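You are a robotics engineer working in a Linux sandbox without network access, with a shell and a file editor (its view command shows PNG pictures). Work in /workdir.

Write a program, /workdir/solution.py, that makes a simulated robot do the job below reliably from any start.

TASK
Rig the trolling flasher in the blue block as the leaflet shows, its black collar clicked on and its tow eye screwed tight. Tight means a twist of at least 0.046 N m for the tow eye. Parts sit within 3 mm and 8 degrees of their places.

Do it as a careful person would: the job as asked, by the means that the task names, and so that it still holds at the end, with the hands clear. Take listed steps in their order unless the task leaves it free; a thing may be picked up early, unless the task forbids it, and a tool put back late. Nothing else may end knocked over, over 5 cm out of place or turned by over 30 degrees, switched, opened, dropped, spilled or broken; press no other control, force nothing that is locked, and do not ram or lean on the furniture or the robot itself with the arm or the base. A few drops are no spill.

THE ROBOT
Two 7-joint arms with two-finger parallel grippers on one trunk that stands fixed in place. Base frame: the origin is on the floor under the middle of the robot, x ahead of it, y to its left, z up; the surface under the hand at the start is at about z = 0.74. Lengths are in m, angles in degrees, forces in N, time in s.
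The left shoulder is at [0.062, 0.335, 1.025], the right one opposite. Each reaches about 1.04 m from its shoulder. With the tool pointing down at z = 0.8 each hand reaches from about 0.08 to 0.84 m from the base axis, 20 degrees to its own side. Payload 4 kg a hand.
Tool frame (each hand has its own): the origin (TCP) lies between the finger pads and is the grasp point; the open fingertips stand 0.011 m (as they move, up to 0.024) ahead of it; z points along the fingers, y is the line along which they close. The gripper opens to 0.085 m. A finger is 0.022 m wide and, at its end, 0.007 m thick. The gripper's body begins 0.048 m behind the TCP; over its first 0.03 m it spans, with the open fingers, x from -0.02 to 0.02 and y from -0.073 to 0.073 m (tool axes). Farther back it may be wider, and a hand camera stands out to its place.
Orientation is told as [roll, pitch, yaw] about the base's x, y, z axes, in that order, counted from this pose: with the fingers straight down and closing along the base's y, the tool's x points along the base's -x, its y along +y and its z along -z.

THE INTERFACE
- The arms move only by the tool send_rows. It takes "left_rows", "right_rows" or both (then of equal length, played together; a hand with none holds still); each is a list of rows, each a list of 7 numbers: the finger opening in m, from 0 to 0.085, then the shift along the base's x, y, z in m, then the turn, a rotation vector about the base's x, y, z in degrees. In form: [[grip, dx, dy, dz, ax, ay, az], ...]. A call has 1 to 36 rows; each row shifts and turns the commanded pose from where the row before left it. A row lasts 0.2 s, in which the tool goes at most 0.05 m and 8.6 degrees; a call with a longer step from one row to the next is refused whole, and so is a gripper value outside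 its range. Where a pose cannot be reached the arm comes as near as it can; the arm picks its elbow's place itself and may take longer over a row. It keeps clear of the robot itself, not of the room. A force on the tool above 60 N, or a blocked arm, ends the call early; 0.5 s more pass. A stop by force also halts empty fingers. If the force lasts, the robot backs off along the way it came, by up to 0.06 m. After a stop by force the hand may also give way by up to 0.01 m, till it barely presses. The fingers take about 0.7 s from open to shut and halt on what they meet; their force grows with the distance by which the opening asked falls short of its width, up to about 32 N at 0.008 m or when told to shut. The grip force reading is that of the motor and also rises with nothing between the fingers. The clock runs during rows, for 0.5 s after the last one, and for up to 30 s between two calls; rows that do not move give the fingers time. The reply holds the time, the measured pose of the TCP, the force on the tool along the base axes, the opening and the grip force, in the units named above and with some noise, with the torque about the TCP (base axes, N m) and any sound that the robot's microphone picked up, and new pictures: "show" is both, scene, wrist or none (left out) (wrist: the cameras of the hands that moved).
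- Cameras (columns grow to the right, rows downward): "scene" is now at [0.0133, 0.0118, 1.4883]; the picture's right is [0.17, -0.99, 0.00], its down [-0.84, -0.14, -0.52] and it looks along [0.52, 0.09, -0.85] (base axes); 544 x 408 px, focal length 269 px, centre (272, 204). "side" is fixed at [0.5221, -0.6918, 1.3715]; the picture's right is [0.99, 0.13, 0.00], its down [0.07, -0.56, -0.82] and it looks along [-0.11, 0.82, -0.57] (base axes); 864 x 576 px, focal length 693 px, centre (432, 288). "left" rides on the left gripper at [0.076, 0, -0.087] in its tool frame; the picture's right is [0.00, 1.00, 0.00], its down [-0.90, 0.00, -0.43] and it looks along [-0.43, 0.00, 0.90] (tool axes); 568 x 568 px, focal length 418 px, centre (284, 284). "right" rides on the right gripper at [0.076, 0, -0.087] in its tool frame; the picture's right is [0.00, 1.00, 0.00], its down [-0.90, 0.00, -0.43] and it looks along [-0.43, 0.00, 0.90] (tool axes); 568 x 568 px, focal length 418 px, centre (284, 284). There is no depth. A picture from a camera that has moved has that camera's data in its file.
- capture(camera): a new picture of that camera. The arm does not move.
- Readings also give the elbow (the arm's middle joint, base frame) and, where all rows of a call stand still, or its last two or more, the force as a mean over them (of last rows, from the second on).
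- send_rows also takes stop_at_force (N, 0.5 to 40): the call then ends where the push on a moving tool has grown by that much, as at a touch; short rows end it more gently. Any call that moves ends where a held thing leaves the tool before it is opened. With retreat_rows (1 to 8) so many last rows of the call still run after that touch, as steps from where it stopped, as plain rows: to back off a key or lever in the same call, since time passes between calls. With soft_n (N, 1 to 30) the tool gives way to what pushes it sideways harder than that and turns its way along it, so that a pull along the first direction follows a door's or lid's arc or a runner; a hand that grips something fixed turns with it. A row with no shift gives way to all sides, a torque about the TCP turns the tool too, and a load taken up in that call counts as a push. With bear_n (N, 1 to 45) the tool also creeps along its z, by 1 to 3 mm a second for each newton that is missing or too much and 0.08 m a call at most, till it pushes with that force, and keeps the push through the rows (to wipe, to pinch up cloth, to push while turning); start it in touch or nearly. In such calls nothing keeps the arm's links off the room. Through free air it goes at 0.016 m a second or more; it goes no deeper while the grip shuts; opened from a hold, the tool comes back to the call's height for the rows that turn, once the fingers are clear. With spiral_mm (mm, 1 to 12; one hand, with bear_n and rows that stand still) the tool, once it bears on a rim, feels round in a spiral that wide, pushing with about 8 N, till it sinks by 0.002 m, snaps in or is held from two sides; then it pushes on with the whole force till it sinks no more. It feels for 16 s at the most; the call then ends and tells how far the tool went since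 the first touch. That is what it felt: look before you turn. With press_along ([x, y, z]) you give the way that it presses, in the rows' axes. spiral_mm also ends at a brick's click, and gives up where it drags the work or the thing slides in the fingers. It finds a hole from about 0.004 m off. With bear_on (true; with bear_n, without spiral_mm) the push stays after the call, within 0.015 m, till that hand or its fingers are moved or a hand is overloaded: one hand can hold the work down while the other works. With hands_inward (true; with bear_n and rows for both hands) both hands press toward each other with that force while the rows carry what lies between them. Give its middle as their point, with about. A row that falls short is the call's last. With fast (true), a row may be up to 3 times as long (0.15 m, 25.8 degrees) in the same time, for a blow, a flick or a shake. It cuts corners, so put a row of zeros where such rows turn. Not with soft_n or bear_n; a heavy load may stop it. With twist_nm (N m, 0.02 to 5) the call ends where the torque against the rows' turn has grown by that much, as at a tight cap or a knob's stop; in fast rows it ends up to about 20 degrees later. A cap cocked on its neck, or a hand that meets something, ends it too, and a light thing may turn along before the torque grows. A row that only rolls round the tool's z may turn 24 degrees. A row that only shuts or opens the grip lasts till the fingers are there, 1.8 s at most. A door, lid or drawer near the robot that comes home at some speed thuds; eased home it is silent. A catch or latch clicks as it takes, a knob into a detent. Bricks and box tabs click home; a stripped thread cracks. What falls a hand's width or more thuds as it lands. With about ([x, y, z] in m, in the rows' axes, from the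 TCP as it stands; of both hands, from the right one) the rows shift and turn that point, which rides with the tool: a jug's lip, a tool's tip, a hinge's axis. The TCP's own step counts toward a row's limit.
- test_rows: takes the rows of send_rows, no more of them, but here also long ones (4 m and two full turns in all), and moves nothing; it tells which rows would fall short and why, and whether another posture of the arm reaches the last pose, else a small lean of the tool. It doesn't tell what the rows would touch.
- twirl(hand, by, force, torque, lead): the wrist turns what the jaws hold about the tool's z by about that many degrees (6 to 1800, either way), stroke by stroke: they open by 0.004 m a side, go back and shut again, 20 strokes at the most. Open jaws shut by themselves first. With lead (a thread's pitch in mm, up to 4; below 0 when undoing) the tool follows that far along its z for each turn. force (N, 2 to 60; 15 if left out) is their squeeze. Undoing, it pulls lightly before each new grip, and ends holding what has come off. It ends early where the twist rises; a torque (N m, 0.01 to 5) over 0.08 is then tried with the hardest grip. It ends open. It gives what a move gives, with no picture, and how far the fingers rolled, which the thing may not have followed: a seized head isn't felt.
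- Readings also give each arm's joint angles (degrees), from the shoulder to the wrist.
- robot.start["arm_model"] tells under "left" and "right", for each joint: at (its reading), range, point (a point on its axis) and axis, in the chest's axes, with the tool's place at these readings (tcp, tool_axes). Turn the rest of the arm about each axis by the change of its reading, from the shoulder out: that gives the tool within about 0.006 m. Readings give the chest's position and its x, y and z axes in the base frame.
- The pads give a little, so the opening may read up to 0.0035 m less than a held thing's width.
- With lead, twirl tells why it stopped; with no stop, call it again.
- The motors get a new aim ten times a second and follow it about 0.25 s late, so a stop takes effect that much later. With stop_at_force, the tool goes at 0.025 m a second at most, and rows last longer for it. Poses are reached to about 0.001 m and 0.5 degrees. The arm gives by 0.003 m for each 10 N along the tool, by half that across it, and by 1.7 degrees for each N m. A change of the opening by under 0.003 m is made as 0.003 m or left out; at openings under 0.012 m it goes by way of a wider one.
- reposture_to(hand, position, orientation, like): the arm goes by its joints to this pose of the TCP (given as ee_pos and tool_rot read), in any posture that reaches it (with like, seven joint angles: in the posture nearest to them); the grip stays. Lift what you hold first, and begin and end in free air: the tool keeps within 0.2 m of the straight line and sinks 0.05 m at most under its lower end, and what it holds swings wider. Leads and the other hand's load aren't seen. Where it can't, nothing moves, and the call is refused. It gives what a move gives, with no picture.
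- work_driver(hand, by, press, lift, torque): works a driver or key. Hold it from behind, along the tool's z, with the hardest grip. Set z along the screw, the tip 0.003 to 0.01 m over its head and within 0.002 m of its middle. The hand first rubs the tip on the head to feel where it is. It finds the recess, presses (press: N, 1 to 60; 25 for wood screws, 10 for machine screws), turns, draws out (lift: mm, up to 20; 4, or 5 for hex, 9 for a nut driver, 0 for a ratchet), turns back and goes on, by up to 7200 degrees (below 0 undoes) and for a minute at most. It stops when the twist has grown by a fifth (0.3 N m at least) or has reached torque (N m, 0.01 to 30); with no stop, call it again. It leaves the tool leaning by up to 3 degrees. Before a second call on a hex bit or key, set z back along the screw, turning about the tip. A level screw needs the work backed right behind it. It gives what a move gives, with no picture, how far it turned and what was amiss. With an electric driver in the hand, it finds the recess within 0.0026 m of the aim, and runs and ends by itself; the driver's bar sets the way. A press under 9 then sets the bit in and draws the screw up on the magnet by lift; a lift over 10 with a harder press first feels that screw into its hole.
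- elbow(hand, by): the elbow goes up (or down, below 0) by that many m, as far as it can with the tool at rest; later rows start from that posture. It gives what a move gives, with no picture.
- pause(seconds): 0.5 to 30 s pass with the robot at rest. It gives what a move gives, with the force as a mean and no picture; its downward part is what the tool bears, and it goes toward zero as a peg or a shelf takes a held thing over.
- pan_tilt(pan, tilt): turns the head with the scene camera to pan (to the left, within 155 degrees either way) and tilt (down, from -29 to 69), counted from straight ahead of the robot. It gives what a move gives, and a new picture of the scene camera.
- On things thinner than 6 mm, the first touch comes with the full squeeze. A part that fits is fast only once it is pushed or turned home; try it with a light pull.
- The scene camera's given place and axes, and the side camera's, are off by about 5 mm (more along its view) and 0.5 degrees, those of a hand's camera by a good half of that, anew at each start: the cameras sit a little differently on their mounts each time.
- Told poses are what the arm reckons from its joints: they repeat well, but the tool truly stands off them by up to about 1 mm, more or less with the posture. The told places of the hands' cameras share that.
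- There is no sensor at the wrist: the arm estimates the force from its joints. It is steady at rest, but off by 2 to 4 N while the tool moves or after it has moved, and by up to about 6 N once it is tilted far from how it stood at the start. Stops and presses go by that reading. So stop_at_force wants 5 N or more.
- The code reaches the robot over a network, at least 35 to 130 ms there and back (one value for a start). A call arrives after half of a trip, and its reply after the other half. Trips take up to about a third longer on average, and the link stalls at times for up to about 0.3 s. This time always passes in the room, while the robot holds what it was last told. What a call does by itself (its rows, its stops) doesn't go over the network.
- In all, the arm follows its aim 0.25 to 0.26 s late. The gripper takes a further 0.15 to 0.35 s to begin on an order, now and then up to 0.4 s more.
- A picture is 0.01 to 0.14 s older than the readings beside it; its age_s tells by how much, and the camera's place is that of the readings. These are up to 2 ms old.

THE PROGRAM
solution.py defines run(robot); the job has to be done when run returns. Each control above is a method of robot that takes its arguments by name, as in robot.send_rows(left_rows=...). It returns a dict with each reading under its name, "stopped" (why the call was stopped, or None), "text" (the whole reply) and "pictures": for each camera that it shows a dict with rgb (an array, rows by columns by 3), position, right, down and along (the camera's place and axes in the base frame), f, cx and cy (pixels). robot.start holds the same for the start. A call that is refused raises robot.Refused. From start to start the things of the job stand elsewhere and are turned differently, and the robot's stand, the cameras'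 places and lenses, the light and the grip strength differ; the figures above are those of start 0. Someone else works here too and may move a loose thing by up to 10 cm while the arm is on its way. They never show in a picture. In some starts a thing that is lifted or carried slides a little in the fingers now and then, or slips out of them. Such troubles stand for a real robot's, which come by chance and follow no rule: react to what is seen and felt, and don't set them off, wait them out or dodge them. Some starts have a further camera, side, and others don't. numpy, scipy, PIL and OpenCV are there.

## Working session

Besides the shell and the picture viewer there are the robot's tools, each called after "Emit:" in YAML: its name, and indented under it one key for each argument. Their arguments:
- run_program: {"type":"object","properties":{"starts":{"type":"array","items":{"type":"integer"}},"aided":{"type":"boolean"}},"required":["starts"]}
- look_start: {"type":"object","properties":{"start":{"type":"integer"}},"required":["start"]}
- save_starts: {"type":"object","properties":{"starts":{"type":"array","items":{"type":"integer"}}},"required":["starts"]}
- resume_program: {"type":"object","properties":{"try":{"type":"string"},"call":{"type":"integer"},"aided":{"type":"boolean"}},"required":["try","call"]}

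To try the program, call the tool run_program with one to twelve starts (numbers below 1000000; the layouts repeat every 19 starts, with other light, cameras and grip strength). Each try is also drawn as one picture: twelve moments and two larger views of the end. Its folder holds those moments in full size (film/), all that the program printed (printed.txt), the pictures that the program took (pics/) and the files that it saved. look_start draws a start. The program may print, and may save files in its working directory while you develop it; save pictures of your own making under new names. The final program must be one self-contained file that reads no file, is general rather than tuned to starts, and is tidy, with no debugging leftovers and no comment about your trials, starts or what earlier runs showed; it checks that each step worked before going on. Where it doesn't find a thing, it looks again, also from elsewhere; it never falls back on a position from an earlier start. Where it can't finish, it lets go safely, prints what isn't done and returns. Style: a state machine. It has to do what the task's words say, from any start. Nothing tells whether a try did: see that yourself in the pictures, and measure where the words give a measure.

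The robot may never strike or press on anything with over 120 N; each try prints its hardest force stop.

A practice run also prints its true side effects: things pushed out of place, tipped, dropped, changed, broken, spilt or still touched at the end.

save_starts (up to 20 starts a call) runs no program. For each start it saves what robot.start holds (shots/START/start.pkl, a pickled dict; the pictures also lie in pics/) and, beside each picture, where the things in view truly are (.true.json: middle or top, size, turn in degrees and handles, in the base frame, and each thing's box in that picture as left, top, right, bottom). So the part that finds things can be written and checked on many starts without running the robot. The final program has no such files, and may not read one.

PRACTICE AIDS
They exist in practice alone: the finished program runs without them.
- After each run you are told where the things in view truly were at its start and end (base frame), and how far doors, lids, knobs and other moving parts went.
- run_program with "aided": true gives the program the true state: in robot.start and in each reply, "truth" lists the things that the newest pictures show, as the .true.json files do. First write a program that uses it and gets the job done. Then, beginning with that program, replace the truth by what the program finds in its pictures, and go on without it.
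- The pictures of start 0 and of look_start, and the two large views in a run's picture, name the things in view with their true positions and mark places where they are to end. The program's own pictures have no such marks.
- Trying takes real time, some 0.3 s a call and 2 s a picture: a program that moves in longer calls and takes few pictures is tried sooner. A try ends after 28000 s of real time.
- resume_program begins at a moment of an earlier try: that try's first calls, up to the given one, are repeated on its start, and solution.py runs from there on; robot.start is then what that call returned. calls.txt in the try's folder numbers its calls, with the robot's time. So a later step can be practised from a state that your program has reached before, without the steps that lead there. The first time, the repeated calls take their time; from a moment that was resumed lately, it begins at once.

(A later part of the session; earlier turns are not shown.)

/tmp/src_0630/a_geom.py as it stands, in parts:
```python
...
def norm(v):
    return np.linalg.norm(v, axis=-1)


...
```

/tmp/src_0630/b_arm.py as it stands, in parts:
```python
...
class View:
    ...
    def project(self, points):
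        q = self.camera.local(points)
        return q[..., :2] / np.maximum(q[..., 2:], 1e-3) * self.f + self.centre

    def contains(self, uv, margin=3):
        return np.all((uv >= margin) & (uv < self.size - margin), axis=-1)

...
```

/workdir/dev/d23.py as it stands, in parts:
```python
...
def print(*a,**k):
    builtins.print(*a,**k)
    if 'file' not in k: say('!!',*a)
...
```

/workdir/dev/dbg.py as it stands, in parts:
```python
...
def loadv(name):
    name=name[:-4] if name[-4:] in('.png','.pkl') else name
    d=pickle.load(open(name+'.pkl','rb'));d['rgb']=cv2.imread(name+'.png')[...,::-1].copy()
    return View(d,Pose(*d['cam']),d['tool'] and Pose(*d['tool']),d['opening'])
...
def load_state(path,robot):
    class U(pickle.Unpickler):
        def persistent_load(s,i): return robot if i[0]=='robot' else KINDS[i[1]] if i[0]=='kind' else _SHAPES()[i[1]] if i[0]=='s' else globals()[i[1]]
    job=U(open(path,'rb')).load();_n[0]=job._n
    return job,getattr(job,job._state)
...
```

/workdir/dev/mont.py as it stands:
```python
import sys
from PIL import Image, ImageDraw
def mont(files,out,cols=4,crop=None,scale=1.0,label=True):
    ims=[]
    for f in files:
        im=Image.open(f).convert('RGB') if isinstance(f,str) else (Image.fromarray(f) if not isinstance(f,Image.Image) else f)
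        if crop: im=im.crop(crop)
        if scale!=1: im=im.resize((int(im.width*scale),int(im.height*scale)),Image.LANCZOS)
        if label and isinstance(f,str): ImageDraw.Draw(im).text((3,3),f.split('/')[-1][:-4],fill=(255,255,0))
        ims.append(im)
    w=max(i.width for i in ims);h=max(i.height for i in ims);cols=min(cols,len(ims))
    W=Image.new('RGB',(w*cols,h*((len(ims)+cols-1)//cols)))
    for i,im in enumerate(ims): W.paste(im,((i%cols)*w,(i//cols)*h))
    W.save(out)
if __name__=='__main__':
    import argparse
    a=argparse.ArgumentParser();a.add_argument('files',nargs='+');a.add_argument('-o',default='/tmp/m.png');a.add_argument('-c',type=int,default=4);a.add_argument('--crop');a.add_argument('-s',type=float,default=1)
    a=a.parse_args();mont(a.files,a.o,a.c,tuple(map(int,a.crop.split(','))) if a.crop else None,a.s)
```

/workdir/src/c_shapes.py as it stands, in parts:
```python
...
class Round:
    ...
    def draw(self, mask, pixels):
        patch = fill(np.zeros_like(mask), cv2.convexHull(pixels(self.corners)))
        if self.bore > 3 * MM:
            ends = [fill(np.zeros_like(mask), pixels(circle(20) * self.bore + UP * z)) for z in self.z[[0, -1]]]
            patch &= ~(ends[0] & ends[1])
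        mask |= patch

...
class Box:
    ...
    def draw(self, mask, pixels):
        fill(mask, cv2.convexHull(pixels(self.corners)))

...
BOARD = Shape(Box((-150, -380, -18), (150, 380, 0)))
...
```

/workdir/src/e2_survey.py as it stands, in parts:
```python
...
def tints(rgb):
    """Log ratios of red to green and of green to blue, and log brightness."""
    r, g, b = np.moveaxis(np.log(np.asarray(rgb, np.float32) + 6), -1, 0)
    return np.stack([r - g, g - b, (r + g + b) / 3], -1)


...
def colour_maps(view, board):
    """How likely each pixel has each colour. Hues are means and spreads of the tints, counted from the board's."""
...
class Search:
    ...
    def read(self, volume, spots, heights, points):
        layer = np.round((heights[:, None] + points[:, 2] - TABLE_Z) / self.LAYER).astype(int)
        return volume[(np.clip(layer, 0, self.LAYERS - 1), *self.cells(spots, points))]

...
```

```bash
cd /workdir; cat > /tmp/a.py <<'E'
exec(open('/workdir/dev/env.py').read())
class R: Refused=Exception
ims=[]
def add(d,pat,m,half,n=4):
    cks=sorted(glob.glob(d+'ck_*.st'));job,st=load_state(cks[len(cks)//2],R());b=job.bench
    k=0
    for f in sorted(glob.glob(d+pat)):
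        v=loadv(f);u=v.project(m)
        if not v.contains(u,20) or k>=n: continue
        k+=1
        mp=colour_maps(v,b.board);t=tints(cv2.GaussianBlur(v.rgb,(0,0),.6));on=(BOARD.draw(v,b.board)>0)&(v.covered==0)
        t=t-np.median(t[on],axis=0);h=int(half*v.f/norm(m-v.camera.p))
        for a in (v.rgb,(mp['grey']*255).astype(np.uint8),(mp['brown']*255).astype(np.uint8),np.clip(128+t[...,2]*200,0,255).astype(np.uint8)):
            im=cv2.resize(cv2.getRectSubPix(a,(2*h,2*h),tuple(map(float,u))),(190,190),interpolation=cv2.INTER_LINEAR)
            ims.append(im if im.ndim==3 else np.dstack([im]*3))
add('runs/023_start72/','v126?_survey*.png',np.array([0.626,-0.203,0.773]),.07)
add('runs/023_start71/','v*_survey_leaf.png',np.array([0.546,-0.226,0.755]),.07,2)
add('runs/023_start77/','v*_survey_leaf.png',np.array([0.551,-0.241,0.763]),.07,2)
mont(ims,'/tmp/m.png',8)
E
python3 /tmp/a.py; grep -n "cone" runs/023_start69/log.txt | cut -c1-190 | sed -n 1,40p
```

```text
23:#020 survey nose cone [ 0.3392 -0.1602  0.7617] lean 0.0 yaw -0.1  share 0.826 
88:#049 kept nose cone [ 0.3392 -0.1602  0.7617] lean 0.0 yaw -0.1  share 0.829 TRUE err [-0.8 -0.2 -0.4] tilt 0 yaw -90.0
337:== ck 481 approach 15 nose cone t 1191.0
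338:#141 located nose cone [ 0.3401 -0.1595  0.7613] lean 0.0 yaw 0.1 d [ 0.9  0.7 -0.4] rot [-0.   0.   0.2] share 0.684 TRUE err [ 0.1  0.5 -0.8] tilt 0 yaw -90.0
339:== ck 486 approach 15 nose cone t 1204.0
340:== ck 486 take 15 nose cone t 1204.0
342:#142 slid nose cone [-0.0094  0.0001  0.0239] lean 131.7 yaw -90.0 d [-0.   0.1  0.9] rot [0.1 3.8 0.1] share 0.717 TRUE err [ 0.5 -0.1 -0.8] tilt 0 yaw -90.0
343:#143 held nose cone [-0.0093  0.0001  0.0232] lean 129.9 yaw -90.0 d [0.1 0.1 0.2] rot [0.1 2.  0.2] share 0.713 TRUE err [ 0.5  0.3 -0.3] tilt 0 yaw -90.0
344:== ck 492 thread 15 nose cone t 1215.8
347:!! Step 16: the nose cone slipped from the fingers.
348:== ck 493 recover 15 nose cone t 1218.3
349:== ck 495 survey 15 nose cone t 1221.1
352:#146 survey nose cone [ 0.317  -0.1432  0.7608] lean 0.0 yaw -0.1  share 0.717 
353:== ck 515 next_part 15 nose cone t 1257.9
354:== ck 515 approach 15 nose cone t 1257.9
355:#147 located nose cone [ 0.3157 -0.1402  0.7612] lean 0.0 yaw -0.1 d [-1.3  3.   0.3] rot [-0. -0. -0.] share 0.476 TRUE err [-2.3  1.8 -0.9] tilt 121 yaw 100.0
356:== ck 520 approach 15 nose cone t 1277.2
357:== ck 520 take 15 nose cone t 1277.2
359:!! Step 16: the nose cone is not between the fingers.
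360:== ck 525 recover 15 nose cone t 1287.8
361:== ck 528 survey 15 nose cone t 1291.2
364:#150 kept nose cone [ 0.3157 -0.1402  0.7612] lean 0.0 yaw -0.1  share 0.535 TRUE err [-0.3  2.8 -2.9] tilt 90 yaw 91.0
365:== ck 545 next_part 15 nose cone t 1326.6
366:== ck 545 approach 15 nose cone t 1326.6
367:#151 located nose cone [ 0.3175 -0.145   0.7669] lean 105.6 yaw -43.9 d [ 1.8 -4.8  5.8] rot [-110.3   52.6   81.8] share 0.513 TRUE err [-0.8  1.  -2.1] tilt 90 yaw 91.0
368:== ck 550 approach 15 nose cone t 1344.8
369:#152 located nose cone [ 0.3167 -0.1432  0.7631] lean 0.0 yaw -0.1 d [-0.7  1.9 -3.8] rot [110.3 -52.6 -81.8] share 0.462 TRUE err [ 0.7 -0.2 -1. ] tilt 90 yaw 91.0
370:== ck 556 approach 15 nose cone t 1363.7
371:#153 located nose cone [ 0.3183 -0.1442  0.7611] lean 0.0 yaw -0.1 d [ 1.6 -1.  -2.1] rot [ 0. -0. -0.] share 0.561 TRUE err [ 2.3 -1.2 -3. ] tilt 90 yaw 91.0
372:== ck 560 approach 15 nose cone t 1376.1
373:== ck 560 take 15 nose cone t 1376.1
375:!! Step 16: the nose cone is not between the fingers.
376:== ck 565 recover 15 nose cone t 1386.2
377:== ck 568 survey 15 nose cone t 1389.6
380:#156 kept nose cone [ 0.3183 -0.1442  0.7611] lean 0.0 yaw -0.1  share 0.597 TRUE err [ 1.3 -2.2 -3. ] tilt 90 yaw 121.0
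381:== ck 587 next_part 15 nose cone t 1439.4
382:== ck 587 approach 15 nose cone t 1439.4
383:#157 located nose cone [ 0.3145 -0.1447  0.7669] lean 113.6 yaw -144.4 d [-3.8 -0.6  5.8] rot [-38.7 108.9  28.4] share 0.545 TRUE err [ 0.1 -0.4 -2.7] tilt 90 yaw 121.0
384:== ck 590 approach 15 nose cone t 1447.3
385:#158 located nose cone [ 0.3154 -0.1399  0.76  ] lean 0.0 yaw -0.1 d [ 1.   4.8 -6.9] rot [  38.7 -108.9  -28.4] share 0.500 TRUE err [-1.6  2.1 -4.1] tilt 90 yaw 121.0
```

View /tmp/m.png

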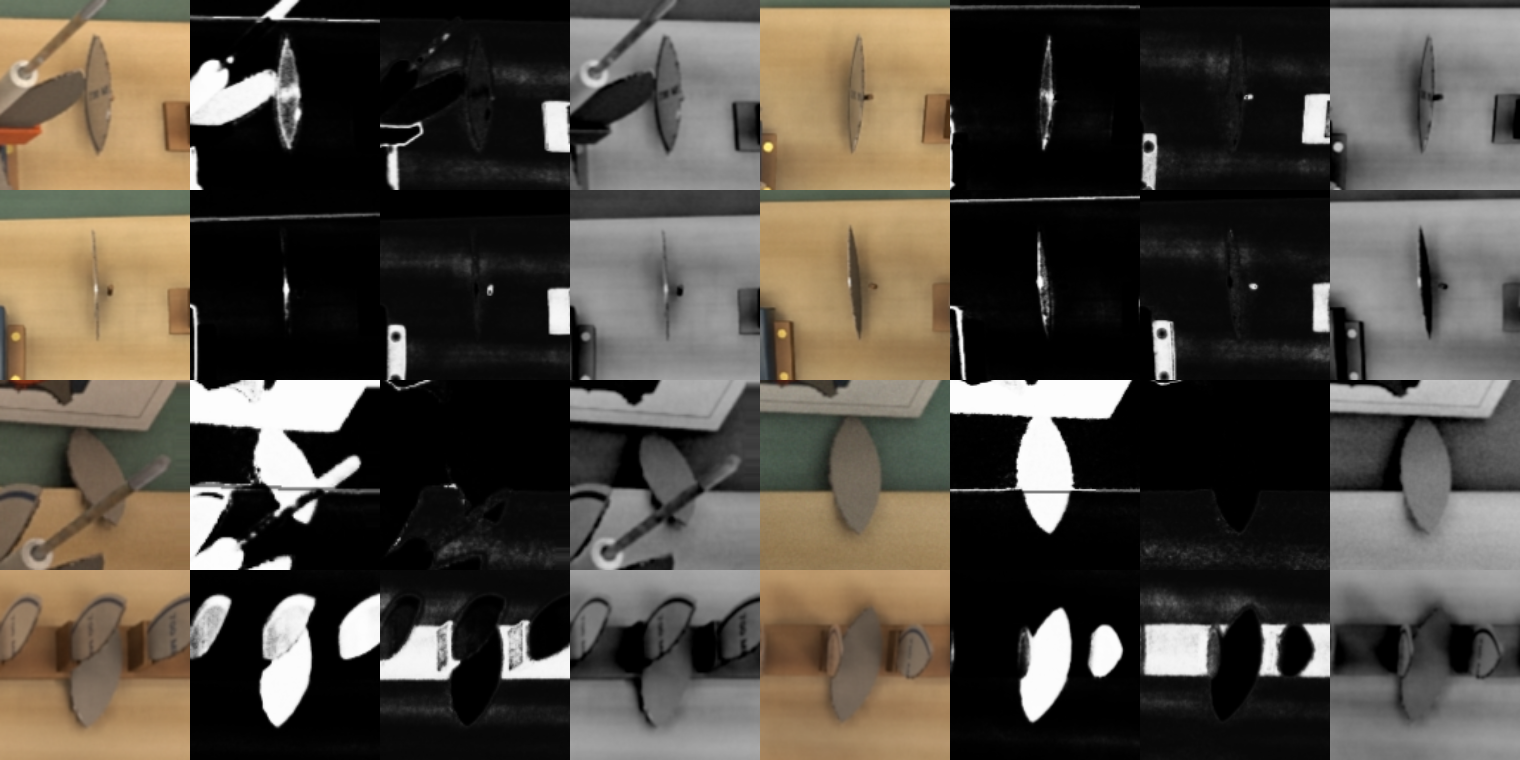

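```bash
cd /workdir; cat > /tmp/a.py <<'E'
exec(open('/workdir/dev/env.py').read())
class R: Refused=Exception
ims=[]
def add(d,pat,m,half,n=4):
    cks=sorted(glob.glob(d+'ck_*.st'));job,st=load_state(cks[len(cks)//2],R());b=job.bench
    k=0
    for f in sorted(glob.glob(d+pat)):
        v=loadv(f);u=v.project(m)
        if not v.contains(u,20) or k>=n: continue
        k+=1
        mp=colour_maps(v,b.board);t=tints(cv2.GaussianBlur(v.rgb,(0,0),.6));on=(BOARD.draw(v,b.board)>0)&(v.covered==0)
        t=t-np.median(t[on],axis=0);h=int(half*v.f/norm(m-v.camera.p))
        w=t[on&(mp['wood']>.5)];print(f[-28:],'wood sd',w.std(0),'at',t[int(u[1]),int(u[0])])
        pale=-(0.5*t[...,0]+t[...,1])
        for a in (v.rgb,(mp['grey']*255).astype(np.uint8),np.clip(pale*1200,0,255).astype(np.uint8),np.clip(128+t[...,2]*200,0,255).astype(np.uint8)):
            im=cv2.resize(cv2.getRectSubPix(a,(2*h,2*h),tuple(map(float,u))),(190,190),interpolation=cv2.INTER_LINEAR)
            ims.append(im if im.ndim==3 else np.dstack([im]*3))
add('runs/023_start72/','v126?_survey*.png',np.array([0.626,-0.203,0.773]),.07)
add('runs/023_start69/','v147?_loc*.png',np.array([0.318,-0.142,0.768]),.025)
add('runs/023_start69/','v15[13]?_loc*.png',np.array([0.318,-0.143,0.768]),.025)
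add('runs/023_start69/','v157?_loc*.png',np.array([0.315,-0.143,0.768]),.025)
mont(ims,'/tmp/m.png',8)
E
python3 /tmp/a.py; grep -n "cone" runs/023_start69/log.txt | cut -c1-190 | sed -n 41,90p | grep -v "== ck"
```

```text
tart72/v126d_survey_leaf.png wood sd [0.0169 0.0275 0.1164] at [-0.0575 -0.1649 -0.4251]
tart72/v126e_survey_leaf.png wood sd [0.0169 0.0257 0.0985] at [-0.0204 -0.1102 -0.4959]
tart72/v126f_survey_leaf.png wood sd [0.0163 0.0267 0.1151] at [-0.0534 -0.1633  0.0014]
tart72/v126g_survey_leaf.png wood sd [0.0174 0.0254 0.1142] at [-0.0305 -0.0988 -0.7407]
9/v147a_located_nosecone.png wood sd [0.0433 0.024  0.0961] at [-0.1781 -0.3407 -0.4082]
9/v147b_located_nosecone.png wood sd [0.0174 0.0266 0.0901] at [-0.1448 -0.2681 -0.0103]
9/v151a_located_nosecone.png wood sd [0.021  0.0269 0.0925] at [-0.1557 -0.2713  0.0214]
9/v151b_located_nosecone.png wood sd [0.0427 0.024  0.0675] at [-0.1143 -0.2707 -0.1013]
9/v153a_located_nosecone.png wood sd [0.016  0.0267 0.1096] at [-0.1928 -0.2917 -0.1687]
9/v153b_located_nosecone.png wood sd [0.0159 0.0256 0.1238] at [-0.1449 -0.2921 -1.6924]
9/v157a_located_nosecone.png wood sd [0.0167 0.0275 0.1128] at [-0.1948 -0.3184 -0.1442]
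9/v157b_located_nosecone.png wood sd [0.0165 0.0264 0.1259] at [-0.1754 -0.3104 -0.2295]
387:#159 located nose cone [ 0.3183 -0.1442  0.7651] lean 98.6 yaw -40.1 d [ 2.9 -4.3  5.1] rot [-115.4   38.4   99.6] share 0.555 TRUE err [-1.8  0.1 -3.5] tilt 90 yaw 121.0
389:#160 located nose cone [ 0.3148 -0.1439  0.7675] lean 93.8 yaw 145.6 d [-3.5  0.3  2.4] rot [   6.5    6.4 -119.1] share 0.533 TRUE err [ 1.3 -0.2 -0.7] tilt 90 yaw 121.0
391:#161 located nose cone [ 0.3149 -0.142   0.7684] lean 121.4 yaw 89.3 d [0.1 1.9 0.9] rot [  10.1   33.7 -116.8] share 0.484 TRUE err [-2.6 -3.2 -1.6] tilt 90 yaw 121.0
393:#162 located nose cone [ 0.3118 -0.1394  0.7621] lean 0.0 yaw -0.1 d [-3.   2.5 -6.3] rot [-96.7 -89.9  57.3] share 0.523 TRUE err [-5.2  2.6 -2. ] tilt 90 yaw 121.0
395:#163 located nose cone [ 0.3133 -0.1452  0.7661] lean 101.4 yaw -130.5 d [ 1.5 -5.8  4. ] rot [-32.3  97.1  22.1] share 0.548 TRUE err [-0.5 -1.  -2.7] tilt 90 yaw 121.0
397:#164 located nose cone [ 0.3176 -0.1418  0.7609] lean 0.0 yaw -0.1 d [ 4.2  3.4 -5.2] rot [ 32.3 -97.1 -22.1] share 0.529 TRUE err [ 0.6  0.2 -3.2] tilt 90 yaw 121.0
399:#165 located nose cone [ 0.3134 -0.1451  0.7665] lean 103.6 yaw -141.1 d [-4.1 -3.3  5.6] rot [-31.3  99.8  23.1] share 0.555 TRUE err [-0.4 -1.  -2.4] tilt 90 yaw 121.0
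401:#166 located nose cone [ 0.3131 -0.1437  0.7669] lean 111.5 yaw 34.3 d [-0.4  1.4  0.4] rot [ -7.1 -11.9 163.6] share 0.514 TRUE err [-7.4 -2.7 -2.6] tilt 90 yaw 121.0
403:#167 located nose cone [ 0.3185 -0.14    0.7615] lean 0.0 yaw -0.1 d [ 5.4  3.6 -5.3] rot [-141.7  -28.7   98.1] share 0.619 TRUE err [ 1.5  2.  -2.6] tilt 90 yaw 121.0
405:!! Step 16: the nose cone does not come to lie as it should.
410:#170 kept nose cone [ 0.3185 -0.14    0.7615] lean 0.0 yaw -0.1  share 0.622 TRUE err [ 1.5  2.  -2.6] tilt 90 yaw 121.0
413:#171 located nose cone [ 0.3121 -0.1422  0.7666] lean 113.5 yaw -156.0 d [-6.4 -2.1  5. ] rot [-23.1 111.6  14.9] share 0.568 TRUE err [-1.6  1.2 -3. ] tilt 90 yaw 121.0
415:#172 located nose cone [ 0.3114 -0.1421  0.7665] lean 116.9 yaw -156.0 d [-0.7  0.  -0.1] rot [-1.5  3.1 -0.2] share 0.582 TRUE err [-2.4  1.2 -3.3] tilt 90 yaw 121.0
419:#173 slid nose cone [-0.0039  0.0003  0.0193] lean 100.5 yaw -177.1 d [-0.8  0.3 -2.1] rot [ 0.1 20.7 -0.4] share 0.570 TRUE err [-0.7 -0.7 -4.1] tilt 91 yaw 118.0
420:#174 held nose cone [-0.0039  0.0003  0.0193] lean 100.5 yaw -177.1 d [-0.8  0.3 -2.1] rot [ 0.1 20.7 -0.4] share 0.570 TRUE err [-0.7 -0.7 -4.1] tilt 91 yaw 118.0
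424:#175 located nose cone [0.517  0.1999 0.7662] lean 126.5 yaw -79.4 d [-0.   5.5 -1.9] rot [-11.5   3.4  -2.8] share 0.577 TRUE err [ 1.7 -2.3 -2.1] tilt 121 yaw -135.0
428:#176 slid nose cone [ 0.0033 -0.0001  0.0199] lean 96.8 yaw -54.4 d [-0.6 -0.1 -1.3] rot [-0.   5.4 -0.3] share 0.814 TRUE err [ 1.4 -2.1 -0.4] tilt 122 yaw -134.0
429:#177 held nose cone [ 0.0033 -0.0001  0.0199] lean 96.8 yaw -54.4 d [-0.6 -0.1 -1.3] rot [-0.   5.4 -0.3] share 0.814 TRUE err [ 1.4 -2.1 -0.4] tilt 122 yaw -134.0
433:#178 located nose cone [0.5195 0.2408 0.7605] lean 0.0 yaw -0.1 d [-7.1 -7.2 -1.1] rot [  0.   -0.  -48.9] share 0.821 TRUE err [-0.5 -0.2 -1.6] tilt 0 yaw 109.0
437:#179 slid nose cone [-0.0081  0.      0.023 ] lean 131.8 yaw 56.6 d [1.3 0.  0.8] rot [0.1 3.7 0.1] share 0.736 TRUE err [ 0.7  0.5 -1.3] tilt 1 yaw 112.0
438:#180 held nose cone [-0.0083  0.0001  0.0223] lean 128.9 yaw 58.1 d [1.1 0.1 0.1] rot [-0.1  0.8 -0.1] share 0.710 TRUE err [ 0.4  0.2 -1.1] tilt 1 yaw 112.0
441:#182 slid nose cone [-0.0084  0.      0.0221] lean 128.0 yaw 58.4 d [-0.1 -0.1 -0.1] rot [-0.2 -0.9 -0.3] share 0.827 TRUE err [-0.3  0.6 -0.8] tilt 2 yaw 72.0
442:#183 held nose cone [-0.0083  0.      0.0221] lean 128.1 yaw 58.3 d [-0.1 -0.1 -0.1] rot [-0.2 -0.7 -0.3] share 0.828 TRUE err [-0.3  0.6 -0.8] tilt 2 yaw 72.0
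445:#184 entered nose cone [0.4804 0.0601 0.975 ] lean 1.1 yaw -40.0  share 0.000 TRUE err [-0.5  0.1 -1.1] tilt 1 yaw 72.0
```

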